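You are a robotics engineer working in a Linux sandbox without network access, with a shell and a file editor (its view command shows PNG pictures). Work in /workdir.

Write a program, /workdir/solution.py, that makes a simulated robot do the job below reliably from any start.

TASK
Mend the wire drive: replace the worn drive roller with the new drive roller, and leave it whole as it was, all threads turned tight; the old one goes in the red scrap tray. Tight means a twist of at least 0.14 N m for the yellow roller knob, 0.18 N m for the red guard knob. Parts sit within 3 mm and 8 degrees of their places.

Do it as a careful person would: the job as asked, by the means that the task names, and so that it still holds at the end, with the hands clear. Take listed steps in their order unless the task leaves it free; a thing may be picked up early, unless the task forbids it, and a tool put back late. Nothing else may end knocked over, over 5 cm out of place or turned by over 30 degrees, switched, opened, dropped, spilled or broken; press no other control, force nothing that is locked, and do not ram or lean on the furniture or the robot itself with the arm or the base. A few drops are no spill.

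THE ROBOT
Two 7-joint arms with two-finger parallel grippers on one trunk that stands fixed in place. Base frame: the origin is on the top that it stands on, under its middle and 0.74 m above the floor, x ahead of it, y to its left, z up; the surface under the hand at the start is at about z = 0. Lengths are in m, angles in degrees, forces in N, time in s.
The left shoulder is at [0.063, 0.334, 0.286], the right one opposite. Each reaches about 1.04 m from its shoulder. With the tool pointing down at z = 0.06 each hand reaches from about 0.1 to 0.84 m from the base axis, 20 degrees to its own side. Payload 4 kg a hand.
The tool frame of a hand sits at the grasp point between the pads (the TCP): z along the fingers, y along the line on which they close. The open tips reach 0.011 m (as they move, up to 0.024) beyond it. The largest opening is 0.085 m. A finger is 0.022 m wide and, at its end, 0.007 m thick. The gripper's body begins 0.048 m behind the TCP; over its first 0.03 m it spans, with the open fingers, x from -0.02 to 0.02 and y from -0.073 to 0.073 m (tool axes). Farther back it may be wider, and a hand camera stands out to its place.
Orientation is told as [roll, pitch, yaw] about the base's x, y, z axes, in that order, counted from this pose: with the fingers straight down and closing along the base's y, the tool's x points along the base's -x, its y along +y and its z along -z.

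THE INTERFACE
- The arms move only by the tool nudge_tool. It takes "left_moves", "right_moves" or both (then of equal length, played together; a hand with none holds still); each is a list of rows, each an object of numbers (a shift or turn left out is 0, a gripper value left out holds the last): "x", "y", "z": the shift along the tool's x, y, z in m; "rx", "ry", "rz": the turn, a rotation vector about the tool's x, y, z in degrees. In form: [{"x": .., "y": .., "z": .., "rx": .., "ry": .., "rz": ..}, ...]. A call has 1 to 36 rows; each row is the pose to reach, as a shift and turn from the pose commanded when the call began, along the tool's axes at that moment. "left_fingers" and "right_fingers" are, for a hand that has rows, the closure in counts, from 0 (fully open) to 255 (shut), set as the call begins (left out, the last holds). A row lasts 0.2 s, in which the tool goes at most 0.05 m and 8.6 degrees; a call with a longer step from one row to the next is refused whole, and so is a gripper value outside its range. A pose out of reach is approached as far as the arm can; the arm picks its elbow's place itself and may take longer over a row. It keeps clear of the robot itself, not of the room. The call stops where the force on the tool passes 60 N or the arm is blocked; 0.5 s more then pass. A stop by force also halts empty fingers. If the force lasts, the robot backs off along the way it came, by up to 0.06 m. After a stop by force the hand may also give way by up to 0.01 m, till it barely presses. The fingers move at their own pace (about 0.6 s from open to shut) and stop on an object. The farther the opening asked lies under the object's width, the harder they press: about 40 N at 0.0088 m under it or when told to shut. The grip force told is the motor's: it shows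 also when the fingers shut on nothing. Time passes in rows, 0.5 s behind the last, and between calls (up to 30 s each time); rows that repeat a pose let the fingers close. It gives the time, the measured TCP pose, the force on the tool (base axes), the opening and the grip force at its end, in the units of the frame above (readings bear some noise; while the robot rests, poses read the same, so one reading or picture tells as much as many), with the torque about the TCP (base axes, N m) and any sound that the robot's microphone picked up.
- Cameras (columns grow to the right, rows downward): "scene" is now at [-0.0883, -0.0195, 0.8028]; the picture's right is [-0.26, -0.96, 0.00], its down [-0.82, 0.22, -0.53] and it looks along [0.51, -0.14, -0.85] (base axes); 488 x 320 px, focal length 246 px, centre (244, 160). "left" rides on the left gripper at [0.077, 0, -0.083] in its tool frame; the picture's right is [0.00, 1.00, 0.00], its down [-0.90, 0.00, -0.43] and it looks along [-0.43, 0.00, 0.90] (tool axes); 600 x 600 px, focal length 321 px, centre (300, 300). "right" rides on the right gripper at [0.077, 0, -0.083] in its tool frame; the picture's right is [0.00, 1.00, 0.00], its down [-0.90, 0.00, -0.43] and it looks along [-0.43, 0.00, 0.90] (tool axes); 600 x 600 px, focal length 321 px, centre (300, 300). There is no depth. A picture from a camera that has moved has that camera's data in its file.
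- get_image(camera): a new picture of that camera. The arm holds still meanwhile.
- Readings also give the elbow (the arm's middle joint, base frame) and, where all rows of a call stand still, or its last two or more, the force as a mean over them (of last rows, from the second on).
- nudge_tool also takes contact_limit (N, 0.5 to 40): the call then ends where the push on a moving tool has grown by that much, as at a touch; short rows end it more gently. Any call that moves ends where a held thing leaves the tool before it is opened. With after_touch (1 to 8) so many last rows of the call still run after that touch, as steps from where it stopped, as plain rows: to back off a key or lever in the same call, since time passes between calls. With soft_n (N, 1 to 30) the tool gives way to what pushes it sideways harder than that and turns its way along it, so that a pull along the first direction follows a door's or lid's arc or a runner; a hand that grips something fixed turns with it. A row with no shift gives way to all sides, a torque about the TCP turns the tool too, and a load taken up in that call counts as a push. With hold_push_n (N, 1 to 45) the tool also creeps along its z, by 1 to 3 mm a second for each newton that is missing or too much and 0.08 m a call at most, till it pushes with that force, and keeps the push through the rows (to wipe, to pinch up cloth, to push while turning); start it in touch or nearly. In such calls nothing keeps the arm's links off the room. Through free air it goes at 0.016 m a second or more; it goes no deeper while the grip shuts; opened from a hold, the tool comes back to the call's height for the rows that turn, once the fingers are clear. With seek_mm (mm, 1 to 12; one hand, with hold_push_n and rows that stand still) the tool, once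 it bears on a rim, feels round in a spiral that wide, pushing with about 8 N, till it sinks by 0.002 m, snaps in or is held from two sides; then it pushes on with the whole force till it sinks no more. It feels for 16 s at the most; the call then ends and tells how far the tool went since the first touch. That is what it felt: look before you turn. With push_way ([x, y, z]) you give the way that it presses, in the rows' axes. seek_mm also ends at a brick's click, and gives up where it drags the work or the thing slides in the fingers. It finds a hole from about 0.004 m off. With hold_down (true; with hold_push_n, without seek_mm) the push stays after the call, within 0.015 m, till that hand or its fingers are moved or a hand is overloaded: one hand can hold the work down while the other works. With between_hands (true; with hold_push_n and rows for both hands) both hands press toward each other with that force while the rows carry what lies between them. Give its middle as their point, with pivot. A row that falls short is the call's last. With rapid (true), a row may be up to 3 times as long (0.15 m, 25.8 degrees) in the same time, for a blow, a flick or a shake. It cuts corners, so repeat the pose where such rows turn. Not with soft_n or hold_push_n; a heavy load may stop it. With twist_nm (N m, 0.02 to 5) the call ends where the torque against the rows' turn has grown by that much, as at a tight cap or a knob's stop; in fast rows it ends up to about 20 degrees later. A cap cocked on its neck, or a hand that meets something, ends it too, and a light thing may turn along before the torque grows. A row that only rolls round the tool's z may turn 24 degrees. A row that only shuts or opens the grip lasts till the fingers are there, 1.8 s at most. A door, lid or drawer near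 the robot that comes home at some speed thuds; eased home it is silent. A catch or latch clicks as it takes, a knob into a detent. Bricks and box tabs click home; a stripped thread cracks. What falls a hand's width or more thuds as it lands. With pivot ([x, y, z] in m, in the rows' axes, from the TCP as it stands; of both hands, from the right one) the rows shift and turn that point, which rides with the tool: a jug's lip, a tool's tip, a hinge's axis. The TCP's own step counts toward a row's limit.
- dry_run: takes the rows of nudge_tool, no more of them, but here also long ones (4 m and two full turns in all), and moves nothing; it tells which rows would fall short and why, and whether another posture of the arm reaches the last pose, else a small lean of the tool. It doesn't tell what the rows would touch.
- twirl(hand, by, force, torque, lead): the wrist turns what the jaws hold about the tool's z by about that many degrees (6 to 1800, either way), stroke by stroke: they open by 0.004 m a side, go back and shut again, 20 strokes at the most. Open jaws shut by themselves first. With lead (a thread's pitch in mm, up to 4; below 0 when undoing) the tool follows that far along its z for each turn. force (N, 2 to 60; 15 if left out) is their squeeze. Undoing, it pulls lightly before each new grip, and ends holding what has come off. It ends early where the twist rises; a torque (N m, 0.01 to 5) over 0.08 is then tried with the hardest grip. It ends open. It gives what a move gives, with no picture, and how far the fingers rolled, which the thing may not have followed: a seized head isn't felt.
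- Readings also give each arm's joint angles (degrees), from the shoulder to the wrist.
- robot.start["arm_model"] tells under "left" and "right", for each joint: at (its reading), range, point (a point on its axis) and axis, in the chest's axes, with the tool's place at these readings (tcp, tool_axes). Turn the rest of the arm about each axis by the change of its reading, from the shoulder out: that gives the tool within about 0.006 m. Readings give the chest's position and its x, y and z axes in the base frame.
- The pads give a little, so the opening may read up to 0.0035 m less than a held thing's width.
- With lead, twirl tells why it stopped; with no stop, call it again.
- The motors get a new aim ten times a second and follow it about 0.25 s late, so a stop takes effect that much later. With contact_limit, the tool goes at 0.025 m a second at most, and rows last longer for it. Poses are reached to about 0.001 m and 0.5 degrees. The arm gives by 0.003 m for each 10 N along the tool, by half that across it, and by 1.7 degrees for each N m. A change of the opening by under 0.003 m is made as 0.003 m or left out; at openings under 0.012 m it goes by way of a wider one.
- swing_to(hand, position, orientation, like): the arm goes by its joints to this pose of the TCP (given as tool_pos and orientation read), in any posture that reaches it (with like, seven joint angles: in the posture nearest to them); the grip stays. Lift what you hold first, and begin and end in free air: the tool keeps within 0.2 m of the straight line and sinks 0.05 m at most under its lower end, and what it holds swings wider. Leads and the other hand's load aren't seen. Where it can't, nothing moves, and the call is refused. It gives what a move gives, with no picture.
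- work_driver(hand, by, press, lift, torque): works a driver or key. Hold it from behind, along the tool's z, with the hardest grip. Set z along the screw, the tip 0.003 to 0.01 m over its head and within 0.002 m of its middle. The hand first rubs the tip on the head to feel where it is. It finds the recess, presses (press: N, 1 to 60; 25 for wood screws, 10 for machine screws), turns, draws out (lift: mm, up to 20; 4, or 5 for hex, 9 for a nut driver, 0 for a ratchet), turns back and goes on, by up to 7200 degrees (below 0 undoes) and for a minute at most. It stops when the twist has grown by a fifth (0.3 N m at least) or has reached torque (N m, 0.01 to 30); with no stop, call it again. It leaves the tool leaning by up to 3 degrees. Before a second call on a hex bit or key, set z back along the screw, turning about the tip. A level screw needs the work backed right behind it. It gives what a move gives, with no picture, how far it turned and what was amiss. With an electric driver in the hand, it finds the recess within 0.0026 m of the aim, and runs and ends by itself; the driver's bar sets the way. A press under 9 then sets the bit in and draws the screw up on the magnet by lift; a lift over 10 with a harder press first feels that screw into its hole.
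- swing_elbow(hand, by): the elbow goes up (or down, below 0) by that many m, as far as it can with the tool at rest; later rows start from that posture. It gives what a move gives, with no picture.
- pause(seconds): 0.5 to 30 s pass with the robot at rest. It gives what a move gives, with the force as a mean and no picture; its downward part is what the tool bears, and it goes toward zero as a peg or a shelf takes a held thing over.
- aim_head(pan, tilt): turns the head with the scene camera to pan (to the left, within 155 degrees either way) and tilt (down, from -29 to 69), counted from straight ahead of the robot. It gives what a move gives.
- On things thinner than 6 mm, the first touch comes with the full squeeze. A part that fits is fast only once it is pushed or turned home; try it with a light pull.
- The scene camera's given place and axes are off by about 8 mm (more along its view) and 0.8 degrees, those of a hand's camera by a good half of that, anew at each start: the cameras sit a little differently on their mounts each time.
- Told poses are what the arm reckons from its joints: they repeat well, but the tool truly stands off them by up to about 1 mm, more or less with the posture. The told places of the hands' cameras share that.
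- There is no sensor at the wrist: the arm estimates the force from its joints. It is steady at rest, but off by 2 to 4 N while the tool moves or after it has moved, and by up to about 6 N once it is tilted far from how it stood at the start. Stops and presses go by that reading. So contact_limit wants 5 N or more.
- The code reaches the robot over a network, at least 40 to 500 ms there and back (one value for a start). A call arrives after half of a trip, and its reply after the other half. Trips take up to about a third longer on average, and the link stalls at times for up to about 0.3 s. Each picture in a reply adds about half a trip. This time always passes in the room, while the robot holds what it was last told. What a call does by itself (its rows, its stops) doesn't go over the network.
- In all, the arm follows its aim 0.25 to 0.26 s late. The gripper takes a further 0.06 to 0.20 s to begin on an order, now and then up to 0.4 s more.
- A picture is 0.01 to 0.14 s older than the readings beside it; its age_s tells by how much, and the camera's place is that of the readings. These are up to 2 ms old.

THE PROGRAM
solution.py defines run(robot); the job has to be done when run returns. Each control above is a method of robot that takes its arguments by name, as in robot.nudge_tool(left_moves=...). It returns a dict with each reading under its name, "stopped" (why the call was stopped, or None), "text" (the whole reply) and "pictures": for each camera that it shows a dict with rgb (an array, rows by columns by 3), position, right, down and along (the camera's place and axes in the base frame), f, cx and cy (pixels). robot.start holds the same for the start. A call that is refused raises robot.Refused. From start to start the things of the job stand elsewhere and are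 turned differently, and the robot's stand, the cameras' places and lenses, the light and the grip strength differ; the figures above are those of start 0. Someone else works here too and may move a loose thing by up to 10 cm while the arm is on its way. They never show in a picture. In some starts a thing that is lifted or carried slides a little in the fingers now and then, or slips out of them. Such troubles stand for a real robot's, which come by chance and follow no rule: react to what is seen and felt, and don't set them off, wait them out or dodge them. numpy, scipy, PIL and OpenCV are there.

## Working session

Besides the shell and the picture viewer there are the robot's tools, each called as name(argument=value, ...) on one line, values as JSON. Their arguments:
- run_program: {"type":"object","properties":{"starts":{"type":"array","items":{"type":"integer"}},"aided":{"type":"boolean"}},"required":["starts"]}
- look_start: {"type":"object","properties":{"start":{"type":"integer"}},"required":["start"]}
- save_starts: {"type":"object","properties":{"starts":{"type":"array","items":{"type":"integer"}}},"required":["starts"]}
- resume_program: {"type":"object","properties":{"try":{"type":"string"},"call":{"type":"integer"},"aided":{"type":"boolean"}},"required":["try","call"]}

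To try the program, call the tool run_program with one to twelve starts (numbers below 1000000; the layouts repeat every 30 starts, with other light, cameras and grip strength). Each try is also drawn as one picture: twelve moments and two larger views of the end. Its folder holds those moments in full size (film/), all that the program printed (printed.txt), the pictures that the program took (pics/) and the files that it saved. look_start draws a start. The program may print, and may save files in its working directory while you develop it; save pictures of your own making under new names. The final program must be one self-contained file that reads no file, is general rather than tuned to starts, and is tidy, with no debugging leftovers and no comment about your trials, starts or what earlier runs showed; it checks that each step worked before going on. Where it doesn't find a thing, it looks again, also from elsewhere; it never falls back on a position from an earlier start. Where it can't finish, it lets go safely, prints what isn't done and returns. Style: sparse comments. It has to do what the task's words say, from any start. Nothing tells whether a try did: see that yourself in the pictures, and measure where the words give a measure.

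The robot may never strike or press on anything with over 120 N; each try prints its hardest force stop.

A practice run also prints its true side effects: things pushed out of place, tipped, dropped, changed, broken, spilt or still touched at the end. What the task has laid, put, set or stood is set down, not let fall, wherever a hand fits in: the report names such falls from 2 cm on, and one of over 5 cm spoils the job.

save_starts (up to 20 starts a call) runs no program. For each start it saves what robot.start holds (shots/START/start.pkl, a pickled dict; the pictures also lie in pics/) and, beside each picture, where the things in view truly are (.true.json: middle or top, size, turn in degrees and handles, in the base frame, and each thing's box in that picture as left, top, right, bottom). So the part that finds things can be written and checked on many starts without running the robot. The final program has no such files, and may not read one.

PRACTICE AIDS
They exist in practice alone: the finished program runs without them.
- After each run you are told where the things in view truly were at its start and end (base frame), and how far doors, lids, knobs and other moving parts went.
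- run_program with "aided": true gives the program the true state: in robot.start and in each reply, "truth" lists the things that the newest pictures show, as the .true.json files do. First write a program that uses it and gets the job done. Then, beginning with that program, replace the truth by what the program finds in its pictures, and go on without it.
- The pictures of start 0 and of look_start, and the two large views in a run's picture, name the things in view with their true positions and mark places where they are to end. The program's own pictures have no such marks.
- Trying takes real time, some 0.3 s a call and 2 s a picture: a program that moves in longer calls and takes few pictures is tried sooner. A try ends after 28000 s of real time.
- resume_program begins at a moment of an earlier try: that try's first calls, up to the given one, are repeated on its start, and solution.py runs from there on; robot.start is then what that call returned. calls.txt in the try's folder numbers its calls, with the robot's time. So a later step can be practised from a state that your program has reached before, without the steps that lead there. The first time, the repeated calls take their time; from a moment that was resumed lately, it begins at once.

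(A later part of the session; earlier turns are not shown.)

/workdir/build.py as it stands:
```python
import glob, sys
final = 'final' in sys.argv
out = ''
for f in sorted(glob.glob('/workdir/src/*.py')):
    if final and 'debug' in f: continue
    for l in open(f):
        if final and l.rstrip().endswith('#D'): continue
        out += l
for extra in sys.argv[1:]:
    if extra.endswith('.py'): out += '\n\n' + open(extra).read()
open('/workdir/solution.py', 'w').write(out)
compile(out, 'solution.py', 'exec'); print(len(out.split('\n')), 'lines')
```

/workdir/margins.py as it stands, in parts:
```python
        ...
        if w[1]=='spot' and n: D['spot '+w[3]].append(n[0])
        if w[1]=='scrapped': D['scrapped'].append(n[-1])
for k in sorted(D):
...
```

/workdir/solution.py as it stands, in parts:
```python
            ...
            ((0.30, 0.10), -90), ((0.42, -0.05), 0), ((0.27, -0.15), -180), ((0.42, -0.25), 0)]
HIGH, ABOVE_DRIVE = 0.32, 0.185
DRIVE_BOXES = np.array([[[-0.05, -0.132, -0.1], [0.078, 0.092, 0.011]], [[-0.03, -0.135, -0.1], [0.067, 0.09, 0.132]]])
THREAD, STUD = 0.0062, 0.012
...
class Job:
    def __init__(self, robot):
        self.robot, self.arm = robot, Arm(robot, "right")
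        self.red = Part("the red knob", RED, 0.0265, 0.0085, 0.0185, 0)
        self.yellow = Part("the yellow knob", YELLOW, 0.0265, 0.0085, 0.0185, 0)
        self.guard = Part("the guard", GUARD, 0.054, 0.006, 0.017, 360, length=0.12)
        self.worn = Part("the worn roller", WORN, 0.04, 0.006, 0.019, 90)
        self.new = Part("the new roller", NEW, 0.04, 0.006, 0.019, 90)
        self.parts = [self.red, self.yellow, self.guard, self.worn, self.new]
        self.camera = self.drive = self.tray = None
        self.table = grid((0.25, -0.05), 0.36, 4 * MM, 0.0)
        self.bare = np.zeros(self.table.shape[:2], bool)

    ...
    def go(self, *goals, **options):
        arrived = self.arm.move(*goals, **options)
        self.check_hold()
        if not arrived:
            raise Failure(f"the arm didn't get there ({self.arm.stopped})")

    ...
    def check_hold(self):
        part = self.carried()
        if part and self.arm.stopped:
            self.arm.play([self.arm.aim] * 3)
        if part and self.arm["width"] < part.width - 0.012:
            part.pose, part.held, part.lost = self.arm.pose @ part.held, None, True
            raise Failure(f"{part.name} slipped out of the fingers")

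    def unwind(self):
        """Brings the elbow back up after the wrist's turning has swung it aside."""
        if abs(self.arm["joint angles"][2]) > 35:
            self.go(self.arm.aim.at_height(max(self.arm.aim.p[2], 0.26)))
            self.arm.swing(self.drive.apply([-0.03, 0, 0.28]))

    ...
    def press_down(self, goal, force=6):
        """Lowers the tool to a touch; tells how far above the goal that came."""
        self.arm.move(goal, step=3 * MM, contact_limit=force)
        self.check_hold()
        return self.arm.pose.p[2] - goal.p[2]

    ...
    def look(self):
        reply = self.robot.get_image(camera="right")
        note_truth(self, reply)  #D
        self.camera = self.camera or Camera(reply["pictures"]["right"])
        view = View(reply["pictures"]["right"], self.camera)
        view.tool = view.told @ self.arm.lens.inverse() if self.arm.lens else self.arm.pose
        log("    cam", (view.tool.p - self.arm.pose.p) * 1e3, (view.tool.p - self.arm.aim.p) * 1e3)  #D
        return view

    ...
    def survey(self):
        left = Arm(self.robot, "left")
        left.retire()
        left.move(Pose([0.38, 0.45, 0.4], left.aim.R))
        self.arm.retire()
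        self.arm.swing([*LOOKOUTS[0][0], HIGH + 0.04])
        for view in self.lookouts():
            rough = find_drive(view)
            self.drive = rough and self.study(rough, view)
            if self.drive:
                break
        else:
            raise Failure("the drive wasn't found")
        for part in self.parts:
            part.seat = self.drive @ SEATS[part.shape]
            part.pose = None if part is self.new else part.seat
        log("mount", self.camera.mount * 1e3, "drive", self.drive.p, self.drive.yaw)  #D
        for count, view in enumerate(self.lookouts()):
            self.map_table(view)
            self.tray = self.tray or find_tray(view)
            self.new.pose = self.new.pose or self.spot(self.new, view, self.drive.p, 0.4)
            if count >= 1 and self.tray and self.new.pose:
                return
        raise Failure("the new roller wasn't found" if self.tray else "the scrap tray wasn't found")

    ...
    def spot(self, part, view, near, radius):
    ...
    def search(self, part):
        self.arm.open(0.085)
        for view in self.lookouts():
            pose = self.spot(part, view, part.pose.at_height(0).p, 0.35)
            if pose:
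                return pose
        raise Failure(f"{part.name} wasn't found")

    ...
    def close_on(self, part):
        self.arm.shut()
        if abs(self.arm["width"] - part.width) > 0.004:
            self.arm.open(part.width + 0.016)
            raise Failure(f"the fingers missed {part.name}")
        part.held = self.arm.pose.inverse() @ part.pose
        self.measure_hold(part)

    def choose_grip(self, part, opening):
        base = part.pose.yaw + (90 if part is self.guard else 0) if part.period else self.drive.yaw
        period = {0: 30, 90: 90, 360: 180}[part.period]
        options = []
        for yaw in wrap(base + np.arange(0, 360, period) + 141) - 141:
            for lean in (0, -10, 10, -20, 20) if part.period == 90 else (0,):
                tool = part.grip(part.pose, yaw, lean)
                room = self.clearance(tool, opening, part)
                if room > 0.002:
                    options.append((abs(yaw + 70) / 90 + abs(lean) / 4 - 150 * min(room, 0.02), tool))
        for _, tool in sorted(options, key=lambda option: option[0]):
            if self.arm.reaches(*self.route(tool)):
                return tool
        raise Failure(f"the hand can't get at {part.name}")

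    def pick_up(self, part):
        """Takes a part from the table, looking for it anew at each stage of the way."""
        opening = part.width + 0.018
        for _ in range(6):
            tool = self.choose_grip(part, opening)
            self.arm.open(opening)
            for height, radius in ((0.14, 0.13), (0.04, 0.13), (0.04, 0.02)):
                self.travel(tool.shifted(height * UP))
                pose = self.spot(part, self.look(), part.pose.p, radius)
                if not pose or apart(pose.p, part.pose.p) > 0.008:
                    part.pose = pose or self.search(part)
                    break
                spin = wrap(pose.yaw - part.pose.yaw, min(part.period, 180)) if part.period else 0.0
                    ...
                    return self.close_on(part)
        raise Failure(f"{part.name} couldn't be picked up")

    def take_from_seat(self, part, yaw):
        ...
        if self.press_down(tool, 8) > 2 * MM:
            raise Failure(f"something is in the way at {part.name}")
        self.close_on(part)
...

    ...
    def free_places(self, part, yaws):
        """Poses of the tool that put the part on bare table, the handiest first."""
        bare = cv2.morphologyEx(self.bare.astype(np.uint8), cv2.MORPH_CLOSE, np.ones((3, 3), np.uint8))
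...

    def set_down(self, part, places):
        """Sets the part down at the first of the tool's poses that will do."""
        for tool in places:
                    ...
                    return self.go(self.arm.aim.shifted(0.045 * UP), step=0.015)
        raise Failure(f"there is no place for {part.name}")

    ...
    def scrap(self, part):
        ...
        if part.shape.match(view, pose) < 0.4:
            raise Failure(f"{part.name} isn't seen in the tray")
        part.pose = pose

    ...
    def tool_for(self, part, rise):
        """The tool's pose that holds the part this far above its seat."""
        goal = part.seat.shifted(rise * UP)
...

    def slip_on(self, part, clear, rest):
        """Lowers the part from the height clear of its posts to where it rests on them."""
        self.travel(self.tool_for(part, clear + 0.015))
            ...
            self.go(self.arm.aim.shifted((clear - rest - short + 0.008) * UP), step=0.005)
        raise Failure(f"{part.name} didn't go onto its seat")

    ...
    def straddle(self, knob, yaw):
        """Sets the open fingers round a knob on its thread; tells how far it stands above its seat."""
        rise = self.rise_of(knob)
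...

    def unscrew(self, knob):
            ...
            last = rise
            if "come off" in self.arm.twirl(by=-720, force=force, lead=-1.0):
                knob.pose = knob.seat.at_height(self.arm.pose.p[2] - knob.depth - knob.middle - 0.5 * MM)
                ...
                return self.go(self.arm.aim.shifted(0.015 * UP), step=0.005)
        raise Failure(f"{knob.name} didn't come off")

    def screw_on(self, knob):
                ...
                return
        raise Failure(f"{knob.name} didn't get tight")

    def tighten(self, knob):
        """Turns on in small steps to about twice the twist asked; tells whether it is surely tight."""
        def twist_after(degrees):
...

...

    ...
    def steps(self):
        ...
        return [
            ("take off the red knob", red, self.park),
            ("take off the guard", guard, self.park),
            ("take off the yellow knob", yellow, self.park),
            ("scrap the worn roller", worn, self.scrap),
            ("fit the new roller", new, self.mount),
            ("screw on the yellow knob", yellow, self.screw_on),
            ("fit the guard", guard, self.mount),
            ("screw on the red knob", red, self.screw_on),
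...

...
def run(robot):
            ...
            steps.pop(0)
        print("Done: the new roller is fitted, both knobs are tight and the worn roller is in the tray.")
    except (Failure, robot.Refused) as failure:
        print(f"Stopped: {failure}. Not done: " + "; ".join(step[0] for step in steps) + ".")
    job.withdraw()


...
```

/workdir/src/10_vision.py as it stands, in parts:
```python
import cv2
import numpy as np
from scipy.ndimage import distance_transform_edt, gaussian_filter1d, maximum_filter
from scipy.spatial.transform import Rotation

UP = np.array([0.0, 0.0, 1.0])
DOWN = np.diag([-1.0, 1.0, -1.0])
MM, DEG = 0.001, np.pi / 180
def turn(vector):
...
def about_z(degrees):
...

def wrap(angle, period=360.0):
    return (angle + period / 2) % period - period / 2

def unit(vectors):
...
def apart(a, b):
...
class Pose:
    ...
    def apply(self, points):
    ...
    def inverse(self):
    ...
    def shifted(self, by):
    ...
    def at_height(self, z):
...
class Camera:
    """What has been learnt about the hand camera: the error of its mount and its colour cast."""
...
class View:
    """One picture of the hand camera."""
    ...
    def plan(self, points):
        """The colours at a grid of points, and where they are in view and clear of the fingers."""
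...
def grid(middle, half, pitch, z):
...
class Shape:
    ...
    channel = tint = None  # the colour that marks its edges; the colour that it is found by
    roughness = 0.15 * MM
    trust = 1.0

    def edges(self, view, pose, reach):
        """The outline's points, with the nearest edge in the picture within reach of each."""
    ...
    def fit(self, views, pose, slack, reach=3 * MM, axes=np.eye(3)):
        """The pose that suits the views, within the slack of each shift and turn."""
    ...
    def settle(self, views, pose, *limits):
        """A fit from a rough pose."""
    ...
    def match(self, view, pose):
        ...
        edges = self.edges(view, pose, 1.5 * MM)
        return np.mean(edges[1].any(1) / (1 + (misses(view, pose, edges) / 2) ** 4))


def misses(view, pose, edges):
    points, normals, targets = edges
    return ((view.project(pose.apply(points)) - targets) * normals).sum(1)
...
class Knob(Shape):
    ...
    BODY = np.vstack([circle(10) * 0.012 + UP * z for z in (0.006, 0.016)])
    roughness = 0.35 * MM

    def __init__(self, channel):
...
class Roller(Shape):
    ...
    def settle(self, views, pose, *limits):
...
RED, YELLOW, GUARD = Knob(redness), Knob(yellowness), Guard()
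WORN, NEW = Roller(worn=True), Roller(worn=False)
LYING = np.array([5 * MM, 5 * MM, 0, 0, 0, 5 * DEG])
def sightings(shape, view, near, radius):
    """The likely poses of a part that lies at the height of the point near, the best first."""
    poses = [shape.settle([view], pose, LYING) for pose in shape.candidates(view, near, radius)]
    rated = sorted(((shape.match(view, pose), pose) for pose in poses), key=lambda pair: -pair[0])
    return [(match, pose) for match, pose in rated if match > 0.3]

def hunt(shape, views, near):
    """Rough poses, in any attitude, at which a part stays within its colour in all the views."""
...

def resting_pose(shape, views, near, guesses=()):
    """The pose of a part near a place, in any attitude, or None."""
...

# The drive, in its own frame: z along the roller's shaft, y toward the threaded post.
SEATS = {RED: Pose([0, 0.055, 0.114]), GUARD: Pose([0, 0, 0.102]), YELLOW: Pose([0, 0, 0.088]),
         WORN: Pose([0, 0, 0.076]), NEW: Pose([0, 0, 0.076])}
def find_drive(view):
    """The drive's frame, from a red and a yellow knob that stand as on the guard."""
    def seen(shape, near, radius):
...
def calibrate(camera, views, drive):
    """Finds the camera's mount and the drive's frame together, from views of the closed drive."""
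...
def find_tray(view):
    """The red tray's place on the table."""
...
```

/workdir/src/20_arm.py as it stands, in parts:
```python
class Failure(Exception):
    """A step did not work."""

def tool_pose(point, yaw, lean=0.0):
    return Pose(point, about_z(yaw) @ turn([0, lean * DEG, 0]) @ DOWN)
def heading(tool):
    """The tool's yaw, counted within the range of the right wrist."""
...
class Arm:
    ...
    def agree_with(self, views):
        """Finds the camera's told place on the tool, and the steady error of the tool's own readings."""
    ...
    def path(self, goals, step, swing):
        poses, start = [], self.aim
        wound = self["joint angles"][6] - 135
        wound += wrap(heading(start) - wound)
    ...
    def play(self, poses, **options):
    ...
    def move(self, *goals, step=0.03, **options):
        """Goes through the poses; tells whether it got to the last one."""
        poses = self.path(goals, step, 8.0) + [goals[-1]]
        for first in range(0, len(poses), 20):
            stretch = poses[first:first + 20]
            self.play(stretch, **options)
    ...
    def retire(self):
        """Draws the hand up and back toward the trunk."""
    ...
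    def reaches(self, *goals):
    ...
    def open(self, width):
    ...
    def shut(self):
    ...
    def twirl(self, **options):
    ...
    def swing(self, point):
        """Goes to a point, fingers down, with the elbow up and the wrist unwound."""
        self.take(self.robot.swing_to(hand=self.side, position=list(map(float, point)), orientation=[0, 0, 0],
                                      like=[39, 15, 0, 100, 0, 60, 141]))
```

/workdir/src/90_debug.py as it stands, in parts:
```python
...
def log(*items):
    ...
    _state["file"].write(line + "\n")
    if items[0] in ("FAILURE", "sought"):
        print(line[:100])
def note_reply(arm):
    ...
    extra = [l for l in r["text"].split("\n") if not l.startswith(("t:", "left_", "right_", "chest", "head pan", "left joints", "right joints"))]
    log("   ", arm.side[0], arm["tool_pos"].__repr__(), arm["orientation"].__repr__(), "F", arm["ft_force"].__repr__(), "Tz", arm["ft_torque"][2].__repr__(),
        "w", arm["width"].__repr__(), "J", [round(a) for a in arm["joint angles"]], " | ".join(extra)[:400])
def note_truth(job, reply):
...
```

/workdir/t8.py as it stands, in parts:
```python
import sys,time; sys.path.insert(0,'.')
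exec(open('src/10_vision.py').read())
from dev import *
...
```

```bash
cd /workdir && cat > src/30_job.py <<'E'


class Part:
    def __init__(self, name, shape, width, middle, depth, period, length=0.0):
        self.name, self.shape, self.width = name, shape, width
        self.middle, self.depth = middle, depth  # where the pads take it, and how far that lies beyond the TCP
        self.period = period  # the turn after which it fits its seat again; 0 for a knob
        self.spine = np.linspace(-length, length, 5)[:, None] / 2 * [0, 1, 0]
        self.pose = self.seat = self.held = None

    def grip(self, pose, yaw, lean=0.0):
        R = slant(pose.R[:, 2], 25) @ tool_pose(pose.p, yaw, lean).R
        return Pose(pose.apply(self.middle * UP) - R[:, 2] * (self.depth + 0.011 * abs(np.sin(lean * DEG))), R)

    def gap(self, points):
        return apart(points[..., None, :], self.pose.apply(self.spine)).min(-1) - self.width / 2

    def seen_at(self, pose):
        """Notes where the part rests: on its seat, flat on the table, or askew on something."""
        if self.pose and abs(wrap(pose.yaw - self.pose.yaw)) > 90:
            pose = pose @ Pose(ORIGIN, about_z(180))
        off = self.seat.inverse() @ pose
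        if apart(off.p, ORIGIN) < 0.003 and abs(off.p[2]) < (0.002 if self.period else STUD):
            self.pose = self.seat
        elif pose.p[2] < 0.003 and pose.tilt < 14:
            self.pose = Pose(pose.p, about_z(pose.yaw)).at_height(0)
        else:
            self.pose = pose

    def seated(self):
        return self.pose is self.seat

    def on_table(self):
        return not self.held and self.pose is not None and self.pose.p[2] == 0


SHOULDER = np.array([0.063, -0.334, 0.286])
LOOKOUTS = [((0.31, -0.13), 0), ((0.26, 0.03), 0), ((0.33, -0.31), 0), ((0.27, -0.12), -90),
            ((0.30, 0.10), -90), ((0.42, -0.05), 0), ((0.27, -0.15), -180), ((0.42, -0.25), 0)]
HIGH, ABOVE_DRIVE = 0.32, 0.185
THREAD, STUD = 0.0062, 0.012  # how far above its seat a knob meets its thread, and the top of its stud
TIGHT = {RED: 0.18, YELLOW: 0.14}

# Boxes in the drive's frame: round the whole of it, and round its plate, its pressure arm and its three posts.
DRIVE_OUTSIDE = np.array([[[-0.05, -0.132, -0.1], [0.078, 0.092, 0.011]], [[-0.03, -0.135, -0.1], [0.067, 0.09, 0.132]]])
DRIVE_INSIDE = np.array([[[-0.03, -0.135, 0], [0.067, 0.082, 0.072]], [[0.014, -0.09, 0], [0.067, 0.09, 0.1]]]
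                        + [[[-0.006, y - 0.006, 0], [0.006, y + 0.006, z]]
                           for y, z in ((-0.055, 0.126), (0, 0.1), (0.055, 0.126))])


def hand_points(opening):
    """Points on the outside of the hand, in the tool's frame; the first twelve are at the fingertips."""
    half = opening / 2
    sections = [(0.011, half, 0.022), (0.011, half + 0.007, 0.022), (0.011, half + 0.013, 0.0),
                (0.015, half + 0.025, -0.025), (0.02, 0.073, -0.048), (0.04, 0.073, -0.08), (0.045, 0.05, -0.13)]
    points = [[a * x, b * y, z] for x, y, z in sections for a in (-1, 0, 1) for b in (-1, 1)]
    return np.array(points + [[x, y, z] for x in (0.06, 0.1) for y in (-0.025, 0.025) for z in (-0.07, -0.11)])


class Job:
    def __init__(self, robot):
        self.robot, self.arm = robot, Arm(robot, "right")
        self.red = Part("the red knob", RED, 0.0265, 0.0085, 0.0185, 0)
        self.yellow = Part("the yellow knob", YELLOW, 0.0265, 0.0085, 0.0185, 0)
        self.guard = Part("the guard", GUARD, 0.054, 0.006, 0.017, 360, length=0.12)
        self.worn = Part("the worn roller", WORN, 0.04, 0.006, 0.019, 90)
        self.new = Part("the new roller", NEW, 0.04, 0.006, 0.019, 90)
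        self.parts = [self.red, self.yellow, self.guard, self.worn, self.new]
        self.camera = self.drive = self.tray = None
        self.table = grid((0.25, -0.05), 0.36, CELL, 0.0)
        self.bare = np.zeros(self.table.shape[:2], bool)

    # Moving

    def go(self, *goals, **options):
        arrived = self.arm.move(*goals, **options)
        self.check_hold()
        if not arrived:
            raise Failure(f"the arm didn't get there ({self.arm.stopped})")

    def lift(self, by, step):
        self.go(self.arm.aim.shifted(by * UP), step=step)

    def carried(self):
        return next((part for part in self.parts if part.held), None)

    def check_hold(self):
        part = self.carried()
        if part and self.arm.stopped:
            self.arm.play([self.arm.aim] * 3)
        if part and self.arm["width"] < part.width - 0.012:
            part.pose, part.held = self.arm.pose @ part.held, None
            raise Failure(f"{part.name} slipped out of the fingers")

    def unwind(self):
        """Brings the elbow back up after the wrist's turning has swung it aside."""
        if abs(self.arm["joint angles"][2]) > 35:
            self.go(self.arm.aim.at_height(max(self.arm.aim.p[2], 0.26)))
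            self.arm.swing(self.drive.apply([-0.03, 0, 0.28]))

    def route(self, goal):
        level = max(ABOVE_DRIVE, goal.p[2])
        return [self.arm.aim.at_height(max(level, self.arm.aim.p[2])), goal.at_height(level), goal]

    def travel(self, goal):
        rise, *onward = self.route(goal)
        if apart(goal.p, rise.p) < 0.012 and abs(wrap(heading(goal) - heading(rise))) < 10:
            return self.go(goal)
        if rise.p[2] > self.arm.aim.p[2] + MM:
            self.go(rise, step=0.02)
        self.go(*onward)

    def press_down(self, goal, force=6):
        """Lowers the tool to a touch; tells how far above the goal that came."""
        self.arm.move(goal, step=3 * MM, contact_limit=force)
        self.check_hold()
        return self.arm.pose.p[2] - goal.p[2]

    def clearance(self, tool, opening, part):
        """How far the hand keeps from the drive, the leaflet behind it and the other loose parts."""
        points = tool.apply(hand_points(opening))
        local = self.drive.inverse().apply(points)
        boxes = DRIVE_INSIDE if tool.p[2] > 0.08 else DRIVE_OUTSIDE
        drive = np.maximum(boxes[:, None, 0] - local, local - boxes[:, None, 1]).max(-1).min()
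        leaflet = max((0.085 + 0.35 * local[:, 2] - local[:, 0]).min(), 0.006)
        others = [other.gap(points[points[:, 2] < 0.03]).min(initial=1.0)
                  for other in self.parts if other is not part and other.on_table()]
        return min(drive, leaflet, *others)

    # Looking

    def look(self):
        picture = self.robot.get_image(camera="right")["pictures"]["right"]
        self.camera = self.camera or Camera(picture)
        view = View(picture, self.camera)
        view.tool = view.told @ self.arm.lens.inverse() if self.arm.lens else self.arm.pose
        return view

    def lookouts(self):
        for (x, y), yaw in LOOKOUTS:
            arrived = self.arm.move(*self.route(tool_pose([x, y, HIGH], yaw)))
            self.check_hold()
            if arrived:
                yield self.look()

    def map_table(self, view):
        colours, seen = view.plan(self.table)
        colours = cv2.GaussianBlur(colours, (0, 0), 0.7)
        grey = colours.mean(-1)
        relief = cv2.morphologyEx(grey, cv2.MORPH_GRADIENT, np.ones((3, 3), np.uint8))
        self.bare |= seen & (np.ptp(colours, axis=-1) < 0.15 * grey) & (relief < 0.11 * grey) & (grey > 75)

    def clutter(self, points):
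        """The share of the points that aren't over bare table."""
        cells = np.clip(np.round((points - self.table[0, 0])[:, :2] / CELL).astype(int), 0, len(self.table) - 1)
        return 1 - self.bare[cells[:, 0], cells[:, 1]].mean()

    def survey(self):
        left = Arm(self.robot, "left")
        left.retire()
        left.move(Pose([0.38, 0.45, 0.4], left.aim.R))
        self.arm.retire()
        self.arm.swing([*LOOKOUTS[0][0], HIGH + 0.04])
        self.drive = first(map(self.study, self.lookouts()), "the drive wasn't found")
        for part in self.parts:
            part.seat = self.drive @ SEATS[part.shape]
            part.pose = None if part is self.new else part.seat
        log("mount", self.camera.mount * 1e3, "drive", self.drive.p, self.drive.yaw)  #D
        for count, view in enumerate(self.lookouts()):
            self.map_table(view)
            self.tray = self.tray or find_tray(view)
            self.new.pose = self.new.pose or spot(NEW, view, self.drive.p, 0.4)
            if count >= 1 and self.tray and self.new.pose:
                return
        raise Failure("the new roller wasn't found" if self.tray else "the scrap tray wasn't found")

    def study(self, overview):
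        """The drive's frame, from an overview that shows it and from closer views all round."""
        rough, views = find_drive(overview), [overview]
        if not rough:
            return None
        for x, y, z, yaw in ((0, 0.055, 0.22, 0), (0, 0.055, 0.16, 0), (0.02, 0, 0.17, 0), (0, 0, 0.16, -90),
                             (0, 0.055, 0.16, -90), (0, 0, 0.2, -135), (0, 0.055, 0.17, -180)):
            if self.arm.move(tool_pose(rough.apply([x, y, z]), rough.yaw + yaw)):
                views.append(self.look())
        drive = calibrate(self.camera, views, rough)
        if drive:
            self.arm.agree_with(views)
            for view in views:
                self.map_table(view)
        return drive

    def inspect(self, part, near):
        """Looks at a place from three sides; tells the part's pose there, or None."""
        x, y, _ = self.drive.inverse().apply(near.p)
        point = self.drive.apply([min(x, 0.05), y, 0.21])
        point[:2] *= max(1, 0.22 / apart(point, ORIGIN))
        views = []
        for yaw in (-180, -90, 0):
            self.arm.move(*self.route(tool_pose(point, self.drive.yaw + yaw)))
            views.append(self.look())
        return resting_pose(part.shape, views, near, part.seat)

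    def locate(self, part):
        """Finds a part that isn't where it was thought to be."""
        self.go(self.arm.aim.at_height(max(self.arm.aim.p[2], 0.21)), step=0.01)
        self.unwind()
        self.arm.open(0.085)
        sighted = (pose for view in self.lookouts() for z in (0, 0.075)
                   for match, pose in sightings(part.shape, view, self.drive.at_height(z).p, 0.4) if match > 0.55)
        part.seen_at(first((self.inspect(part, near) for near in chain([part.pose], sighted)),
                           f"{part.name} wasn't found"))
        log("located", part.name, part.pose.p * 1e3, part.pose.yaw, part.pose.tilt, part.seated())  #D

    def rise_of(self, part):
        """How far the part stands above its seat."""
        view, slack = self.look(), np.array([0.25 * MM, 0.6 * MM, 3 * MM, 0, 0, 3 * DEG * bool(part.period)])
        match, pose = part.shape.best(view, (part.shape.fit([view], part.seat.shifted(z * MM * UP), slack, 2 * MM,
                                                            view.tool.R) for z in range(0, 14, 3)))
        log("rise", part.name, (pose.p - part.seat.p) * 1e3, pose.yaw - part.seat.yaw, match)  #D
        if match < 0.6:
            raise Failure(f"{part.name} isn't seen at its seat")
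        return pose.p[2] - part.seat.p[2]

    def check_seated(self, part):
        if self.rise_of(part) > 0.002:
            raise Failure(f"{part.name} stands above its seat")
        part.pose = part.seat

    def measure_hold(self, part):
        """Finds how the part sits in the fingers; tells whether that could be seen."""
        view, shape = self.look(), part.shape
        expected, axes = view.tool @ part.held, view.tool.R
        roll = {0: 0, 90: 4, 360: 0.5}[part.period] * DEG
        match, pose = shape.best(view, [shape.fit([view], expected, np.array([MM, MM, 0, 0, 0, roll]), 2 * MM, axes)])
        log("hold", part.name, (view.tool.inverse() @ pose).p * 1e3, pose.yaw - heading(view.tool), match)  #D
        if part.period:
            slack = np.array([4 * MM, 0.7 * MM, 4 * MM, 1 * DEG, 6 * DEG, 2 * roll])
            slid = shape.best(view, (shape.settle([view], expected.shifted(axes @ [x, 0, z] * MM), slack, 3 * MM, axes)
                                     for x in range(-10, 11, 5) for z in (0, 6)))
            if slid[0] > match + 0.07:
                match, pose = slid
                log("slid", part.name, (view.tool.inverse() @ pose).p * 1e3, pose.tilt, match)  #D
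        if match > 0.5:
            part.held = view.tool.inverse() @ pose
        return match > 0.5

    def look_at_tray(self):
        """Finds the tray anew from close by; gives that view."""
        for _ in range(4):
            self.travel(tool_pose(self.tray.p + [0.05, 0, ABOVE_DRIVE], 0))
            view, before = self.look(), self.tray
            tray = find_tray(view)
            log("tray", tray and tray.p, tray and tray.yaw)  #D
            self.tray = tray or first(map(find_tray, self.lookouts()), "the scrap tray wasn't found")
            if apart(self.tray.p, before.p) < 0.03:
                break
        return view

    def in_tray(self, part):
        return apart(part.pose.p, self.tray.p) < 0.055 and part.pose.p[2] < 0.015

    # Taking

    def close_on(self, part):
        self.arm.shut()
        if abs(self.arm["width"] - part.width) > 0.004:
            self.arm.open(part.width + 0.016)
            raise Failure(f"the fingers missed {part.name}")
        part.held = self.arm.pose.inverse() @ part.pose
        self.measure_hold(part)

    def choose_grip(self, part, opening, blocked):
        """The handiest grip on a loose part that is in reach and unlike the blocked ones."""
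        turns = (90, 270) if part is self.guard else range(0, 360, 15)
        leans = (0, -10, 10, -20, 20) if part.period == 90 and part.on_table() else (0,)
        options = []
        for spin, lean in product(turns, leans):
            tool = part.grip(part.pose, (part.pose if part.period else self.drive).yaw + spin, lean)
            room, across = self.clearance(tool, opening, part), tool.R[:, 1]
            cost = (abs(heading(tool) + 70) / 90 + abs(lean) / 4 - 150 * min(room, 0.02) + 10 * (room < 0.002)
                    + 30 * abs(across @ part.pose.R[:, 2]) + 8 * (part is self.new and spin % 90 > 0)
                    + 3 * part.on_table() * self.clutter(tool.apply(hand_points(opening + 0.008)[:12]))
                    + 20 * sum(abs(across @ other.R[:, 1]) > 0.9 for other in blocked))
            if room > (-0.004 if part.on_table() else -0.012):
                options.append((cost, tool))
        return first((tool for _, tool in sorted(options, key=itemgetter(0)) if self.arm.reaches(*self.route(tool))),
                     f"the hand can't get at {part.name}")

    def approach(self, part, tool):
        """Brings the hand over a grip, looking anew at each stage; gives the corrected grip, or None."""
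        for height, radius in ((0.14, 0.13), (0.04, 0.13), (0.04, 0.02)):
            self.travel(tool.shifted(height * UP))
            if part.on_table():
                before = part.pose
                part.seen_at(first([spot(part.shape, self.look(), before.p, radius)], f"{part.name} isn't there"))
                if apart(part.pose.p, before.p) > 0.008:
                    return None
                spin = about_z(wrap(part.pose.yaw - before.yaw, part.period) if part.period else 0)
                tool = Pose(part.pose.p + spin @ (tool.p - before.p), spin @ tool.R)
        return tool

    def pick_up(self, part):
        opening, blocked = part.width + (0.018 if part.on_table() else 0.014), []
        self.arm.open(opening)
        for _ in range(6):
            tool = self.approach(part, self.choose_grip(part, opening, blocked))
            log("pick", part.name, tool and (tool.p * 1e3, heading(tool), 180 - tool.tilt, self.clearance(tool, opening, part)))  #D
            if tool and self.press_down(tool, 8) < 2 * MM:
                self.close_on(part)
                return self.lift(0.03, step=0.005)
            blocked += [tool] if tool else []
        raise Failure(f"{part.name} couldn't be picked up")

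    def take_from_seat(self, part):
        self.arm.open(part.width + 0.012)
        tool = part.grip(part.seat, self.drive.yaw - 90 * (part is self.guard))
        self.travel(tool.shifted(0.035 * UP))
        self.check_seated(part)
        if self.press_down(tool, 8) > 2 * MM:
            raise Failure(f"something is in the way at {part.name}")
        self.close_on(part)
        self.lift(0.032, step=0.005)

    def straddle(self, knob, yaw):
        """Sets the open fingers round a knob on its thread; tells how far it stands above its seat."""
        rise = self.rise_of(knob)
        knob.pose = knob.seat.shifted(max(rise, 0) * UP)
        self.go(knob.grip(knob.pose, self.drive.yaw + yaw).shifted(0.5 * MM * UP), step=0.008)
        return rise

    def unscrew(self, knob):
        self.arm.open(0.04)
        self.travel(knob.grip(knob.seat, self.drive.yaw - 180).shifted(0.03 * UP))
        last, force = -1.0, 35
        for _ in range(9):
            rise = self.straddle(knob, -180)
            last, force = rise, 60 if rise < last + 0.5 * MM else force
            if "come off" in self.arm.twirl(by=-720, force=force, lead=-1.0):
                knob.pose = knob.seat.at_height(self.arm.pose.p[2] - knob.depth - knob.middle - 0.5 * MM)
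                self.close_on(knob)
                return self.lift(0.015, step=0.005)
        raise Failure(f"{knob.name} didn't come off")

    def take(self, part):
        self.unwind()
        if not part.seated():
            self.pick_up(part)
        elif part.period:
            self.take_from_seat(part)
        else:
            self.unscrew(part)

    # Putting down

    def let_go(self, part):
        part.pose, part.held = self.arm.pose @ part.held, None
        self.arm.open(part.width + 0.01)

    def free_places(self, part):
        """Poses of the tool that put the part on bare table, the handiest first."""
        bare = cv2.morphologyEx(self.bare.astype(np.uint8), cv2.MORPH_CLOSE, np.ones((3, 3), np.uint8))
        bare[self.drive.inverse().apply(self.table)[..., 0] > 0.08] = 0
        room = distance_transform_edt(np.pad(bare, 1))[1:-1, 1:-1] * CELL
        for other in self.parts:
            if other.on_table():
                room = np.minimum(room, other.gap(self.table) - 0.012)
        room[apart(self.table, ORIGIN) < 0.11] = 0
        awkward = (apart(self.table, part.seat.p) + 3 * np.maximum(0.33 - apart(self.table, SHOULDER), 0)
                   + 3 * np.maximum(0.22 - apart(self.table, ORIGIN), 0))
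        options, tried = [], []
        for order, yaw in enumerate((self.drive.yaw - 90, self.drive.yaw)):
            along = np.round(part.spine @ about_z(yaw + 90).T / CELL).astype(int)[:, :2]
            spare = np.min([np.roll(room, shift, (0, 1)) for shift in along], 0) - part.width / 2
            cost = awkward - 5 * np.minimum(spare, 0.04) + 0.03 * order
            options += [(cost[i, j], self.table[i, j], yaw)
                        for i, j in np.argwhere(spare > 0.016) if i % 3 == j % 3 == 0]
        for _, point, yaw in sorted(options, key=itemgetter(0)):
            if len(tried) < 25 and all(apart(point, place) > 0.03 or yaw != way for place, way in tried):
                tried.append((point, yaw))
                yield part.grip(Pose(point), yaw)

    def set_down(self, part, places, floor):
        """Sets the part down at the first of the tool's poses that will do."""
        for tool in places:
            if self.clearance(tool, part.width + 0.018, part) > 0.005 and self.arm.reaches(*self.route(tool)):
                self.travel(tool.shifted(0.035 * UP))
                self.measure_hold(part)
                height = (tool @ part.held).apply(part.shape.BODY)[:, 2].min() - part.shape.BODY[:, 2].min()
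                if self.press_down(tool.shifted((floor - height - 0.006) * UP)) < 0.016:
                    self.let_go(part)
                    return self.lift(0.045, step=0.015)
        raise Failure(f"there is no place for {part.name}")

    def park(self, part):
        self.set_down(part, self.free_places(part), 0.0)
        part.seen_at(first([spot(part.shape, self.look(), part.pose.at_height(0).p, 0.03)],
                           f"{part.name} isn't seen on the table"))

    def scrap(self, part):
        self.look_at_tray()
        yaw = wrap(self.tray.yaw + 30, 90) - 30
        place = Pose(self.tray.p + about_z(yaw) @ [0.012, 0, TRAY_FLOOR])
        self.set_down(part, (part.grip(place, yaw, lean) for lean in (0, 7, 14, 21)), TRAY_FLOOR)
        view = self.look()
        match, part.pose = part.shape.best(view, [part.shape.settle([view], Pose(part.pose.p).at_height(TRAY_FLOOR),
                                                                    LYING, 5 * MM)])
        log("scrapped", part.pose.p, match)  #D
        self.look_at_tray()
        if match < 0.5 or not self.in_tray(part):
            raise Failure(f"{part.name} isn't seen in the tray")

    # Fitting

    def tool_for(self, part, rise):
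        """The tool's pose that holds the part this far above its seat."""
        goal = part.seat.shifted(rise * UP)
        spin = wrap(self.drive.yaw - heading(goal @ part.held.inverse()))
        if part.period:
            spin = round(spin / part.period) * part.period
        tool = goal @ Pose(ORIGIN, about_z(spin)) @ part.held.inverse()
        if tool.tilt < 166 or abs(wrap(heading(tool) - self.drive.yaw, 90)) > 13:
            raise Failure(f"{part.name} sits askew in the fingers")
        return tool

    def slip_on(self, part, clear, rest):
        """Lowers the part from the height clear of its posts to where it rests on them."""
        def shortfall(tool):
            return self.press_down(tool.at_height(self.tool_for(part, rest - 0.004).p[2]), 7) - 0.004

        self.travel(self.tool_for(part, clear + 0.015))
        for attempt in range(3):
            seen = self.measure_hold(part)
            self.go(self.tool_for(part, clear + (0.003 if seen else 0.012)), step=0.006)
            if not (self.measure_hold(part) or seen):
                raise Failure(f"{part.name} isn't seen in the fingers")
            short = shortfall(self.tool_for(part, rest))
            log("slip_on", part.name, short * 1e3)  #D
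            if short > 0.0015:
                self.arm.play([self.arm.aim] * 5, hold_push_n=10, seek_mm=3 + attempt)
                self.check_hold()
                short = shortfall(self.arm.pose)
                log("sought", part.name, short * 1e3)  #D
            if short < 0.0015:
                return self.let_go(part)
            self.lift(clear - rest - short + 0.008, step=0.005)
        raise Failure(f"{part.name} didn't go onto its seat")

    def mount(self, part):
        self.slip_on(part, 0.018 if part is self.guard else 0.024, 0.0)
        self.lift(0.035, step=0.01)
        self.check_seated(part)

    def screw_on(self, knob):
        self.slip_on(knob, STUD, THREAD)
        self.straddle(knob, 0)
        for _ in range(9):
            stop = self.arm.twirl(by=720, force=35, lead=1.0, torque=0.2)
            if self.straddle(knob, 0) < 1.2 * MM and stop and self.tighten(knob):
                return self.check_seated(knob)
        raise Failure(f"{knob.name} didn't get tight")

    def tighten(self, knob):
        """Turns on in small steps to about twice the twist asked; tells whether it is surely tight."""
        def twist_after(degrees):
            self.arm.play([self.arm.aim @ Pose(ORIGIN, about_z(degrees))] * 3)
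            return self.arm["ft_torque"][2]

        free = np.mean([twist_after(2.0) for _ in range(5)][1:])
        self.arm.shut()
        twists = [0.0]
        for _ in range(36):
            twists.append(twist_after(1.25) - free)
            spare = sorted(twists)[-2] - TIGHT[knob.shape]
            if spare > 0.13:
                break
        self.arm.open(0.04)
        log("tight", knob.name, free, np.array(twists).round(2).tolist())  #D
        return spare > 0.06

    # The job

    def steps(self):
        """Each step's words, its part, how the part is put, and the test that a part found anew needs no more."""
        return [
            ("take off the red knob", self.red, self.park, Part.on_table),
            ("take off the guard", self.guard, self.park, Part.on_table),
            ("take off the yellow knob", self.yellow, self.park, Part.on_table),
            ("scrap the worn roller", self.worn, self.scrap, self.in_tray),
            ("fit the new roller", self.new, self.mount, Part.seated),
            ("screw the yellow knob tight", self.yellow, self.screw_on, lambda knob: False),
            ("fit the guard", self.guard, self.mount, Part.seated),
            ("screw the red knob tight", self.red, self.screw_on, lambda knob: False),
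        ]

    def persist(self, part, put, done):
        """Does a step. After a failure the part is set down or searched for, and taken anew."""
        for attempt in range(ATTEMPTS):
            try:
                if attempt:
                    self.park(part) if part.held else self.locate(part)
                    if done(part):
                        return
                self.take(part)
                return put(part)
            except (Failure, self.robot.Refused) as failure:
                log("FAILURE", failure)  #D
                if attempt == ATTEMPTS - 1:
                    raise

    def stand_clear(self):
        """Puts down whatever is still held and lifts the hand away."""
        with suppress(Failure, self.robot.Refused):
            if self.carried():
                self.park(self.carried())
        with suppress(Failure, self.robot.Refused):
            if self.carried():
                self.press_down(self.arm.aim.at_height(0.02))
                self.let_go(self.carried())
        self.arm.move(self.arm.aim.at_height(max(self.arm.aim.p[2], 0.28)), step=0.02)


def run(robot):
    robot = Logged(robot)  #D
    job = Job(robot)
    steps = job.steps()
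    try:
        job.survey()
        while steps:
            log("=====", steps[0][0])  #D
            job.persist(*steps[0][1:])
            steps.pop(0)
        print("Done: the new roller is fitted, both knobs are tight and the worn roller is in the tray.")
    except (Failure, robot.Refused) as failure:
        print(f"Stopped: {failure}. Not done: " + "; ".join(step[0] for step in steps) + ".")
    job.stand_clear()
E
python - <<'E'
import re
p='src/10_vision.py'; s=open(p).read()
s=s.replace('''import cv2
import numpy as np
''','''"""Replaces the wire drive's worn roller, with the right arm and the camera on its hand."""
from contextlib import suppress
from itertools import chain, product
from operator import itemgetter

import cv2
import numpy as np
''')
s=s.replace('''UP = np.array([0.0, 0.0, 1.0])
''','''ORIGIN, UP = np.zeros(3), np.array([0.0, 0.0, 1.0])
''')
s=s.replace('0 * UP','ORIGIN')
s=s.replace('''def wrap(angle''','''def slant(axis, most):
    """The turn that leans the vertical toward an axis, by so many degrees at most."""
    way = np.cross(UP, axis * np.sign(axis[2]))
    return turn(unit(way) * min(np.arccos(min(abs(axis[2]), 1)), most * DEG))


def wrap(angle''')
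s=s.replace('''        return np.mean(edges[1].any(1) / (1 + (misses(view, pose, edges) / 2) ** 4))
''','''        return np.mean(edges[1].any(1) / (1 + (misses(view, pose, edges) / 2) ** 4))

    def best(self, view, poses):
        return max(((self.match(view, pose), pose) for pose in poses), key=itemgetter(0))
''')
s=s.replace('''    roughness = 0.15 * MM
    trust = 1.0
''','''    roughness, trust = 0.15 * MM, 1.0
    sure = 0.62  # the match from which it is taken to be there
''')
s=s.replace('''    roughness = 0.35 * MM
''','''    roughness, sure = 0.35 * MM, 0.75
''')
s=s.replace("key=lambda pair: -pair[0])","key=itemgetter(0), reverse=True)")
s=s.replace('''def hunt(shape''','''def spot(shape, view, near, radius):
    seen = sightings(shape, view, near, radius)
    log("spot", "the", type(shape).__name__, [(round(m, 2), p.p, p.yaw) for m, p in seen])  #D
    return next((pose for match, pose in seen if match > shape.sure + 0.05), None)


def hunt(shape''')
old=s[s.index('def resting_pose'):s.index('# The drive, in its own')]
new='''def resting_pose(shape, views, near, seat):
    """The pose of a part near a place, in any attitude, or None."""
    def rating(pose):
        return np.mean(sorted(shape.match(view, pose) for view in views)[-2:])

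    guesses = [seat, *(hunt(shape, views, near) if shape.tint else [])]
    guesses += [pose for view in views for z in (0, 0.08)
                for _, pose in sightings(shape, view, near.at_height(z).p, 0.13)[:2]]
    poses = [shape.settle(views, guess, np.repeat([10 * MM, 15 * DEG], 3), 4 * MM) for guess in guesses]
    log("resting", [(round(rating(p), 2), p.p * 1e3, round(p.yaw), round(p.tilt)) for p in sorted(poses, key=rating)[::-1][:3]])  #D
    return max((pose for pose in poses if rating(pose) > shape.sure), key=rating, default=None)


'''
s=s.replace(old,new)
open(p,'w').write(s)

p='src/20_arm.py'; s=open(p).read()
s=s.replace('''def tool_pose''','''def first(findings, complaint):
    for finding in findings:
        if finding:
            return finding
    raise Failure(complaint)


def tool_pose''')
s=s.replace('''        for first in range(0, len(poses), 20):
            stretch = poses[first:first + 20]''','''        for begin in range(0, len(poses), 20):
            stretch = poses[begin:begin + 20]''')
s=s.replace('''        self.take(self.robot.swing_to(hand=self.side, position=list(map(float, point)), orientation=[0, 0, 0],
                                      like=[39, 15, 0, 100, 0, 60, 141]))''','''        with suppress(self.robot.Refused):
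            self.take(self.robot.swing_to(hand=self.side, position=list(map(float, point)), orientation=[0, 0, 0],
                                          like=[39, 15, 0, 100, 0, 60, 141]))''')
open(p,'w').write(s)

p='src/30_job.py'; s=open(p).read()
s=s.replace('''HIGH, ABOVE_DRIVE = 0.32, 0.185
''','''HIGH, ABOVE_DRIVE, TRAY_FLOOR = 0.32, 0.185, 0.004
CELL, ATTEMPTS = 4 * MM, 7
''')
open(p,'w').write(s)

p='src/90_debug.py'; s=open(p).read()
s=s.replace('if items[0] in ("FAILURE", "sought"):','if items[0] in ("FAILURE", "located"):')
s+='''

class Logged:
    def __init__(self, robot):
        self._robot = robot

    def __getattr__(self, name):
        return getattr(self._robot, name)

    def get_image(self, **options):
        reply = self._robot.get_image(**options)
        note_truth(None, reply)
        return reply
'''
open(p,'w').write(s)
E
python build.py && python -m pyflakes solution.py 2>&1 | head; grep -n "ORIGIN" src/10_vision.py
```

```text
1171 lines
python3.13: No module named pyflakes
11:ORIGIN, UP = np.zeros(3), np.array([0.0, 0.0, 1.0])
332:        return max((pose @ Pose(ORIGIN, about_z(yaw)) for yaw in range(-45, 45, 3)), key=contrast)
338:        r = apart(grid((0, 0), 0.018, MM, 0), ORIGIN)
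```

```bash
cd /workdir && python - <<'E'
p='src/30_job.py'; s=open(p).read()
def rep(a,b):
    global s
    assert s.count(a)==1,a
    s=s.replace(a,b)
rep('''                part.seen_at(first([spot(part.shape, self.look(), before.p, radius)], f"{part.name} isn't there"))
''','''                self.see_on_table(part, radius)
''')
rep('''        part.seen_at(first([spot(part.shape, self.look(), part.pose.at_height(0).p, 0.03)],
                           f"{part.name} isn't seen on the table"))
''','''        self.see_on_table(part, 0.03)
''')
rep('''    def inspect(self''','''    def see_on_table(self, part, radius):
        pose = spot(part.shape, self.look(), part.pose.at_height(0).p, radius)
        if not pose:
            raise Failure(f"{part.name} isn't seen on the table")
        part.seen_at(pose)

    def inspect(self''')
rep('''        """Finds the tray anew from close by; gives that view."""
        for _ in range(4):
            self.travel(tool_pose(self.tray.p + [0.05, 0, ABOVE_DRIVE], 0))
            view, before = self.look(), self.tray
            tray = find_tray(view)
''','''        for _ in range(4):
            self.travel(tool_pose(self.tray.p + [0.05, 0, ABOVE_DRIVE], 0))
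            before, tray = self.tray, find_tray(self.look())
''')
rep('''                break
        return view
''','''                return
''')
rep('''                if attempt:
                    self.park(part) if part.held else self.locate(part)
                    if done(part):
                        return
''','''                if attempt:
                    recover = self.park if part.held else self.locate
                    recover(part)
                    if done(part):
                        return
''')
open(p,'w').write(s)
E
python build.py
```

```text
1174 lines
```

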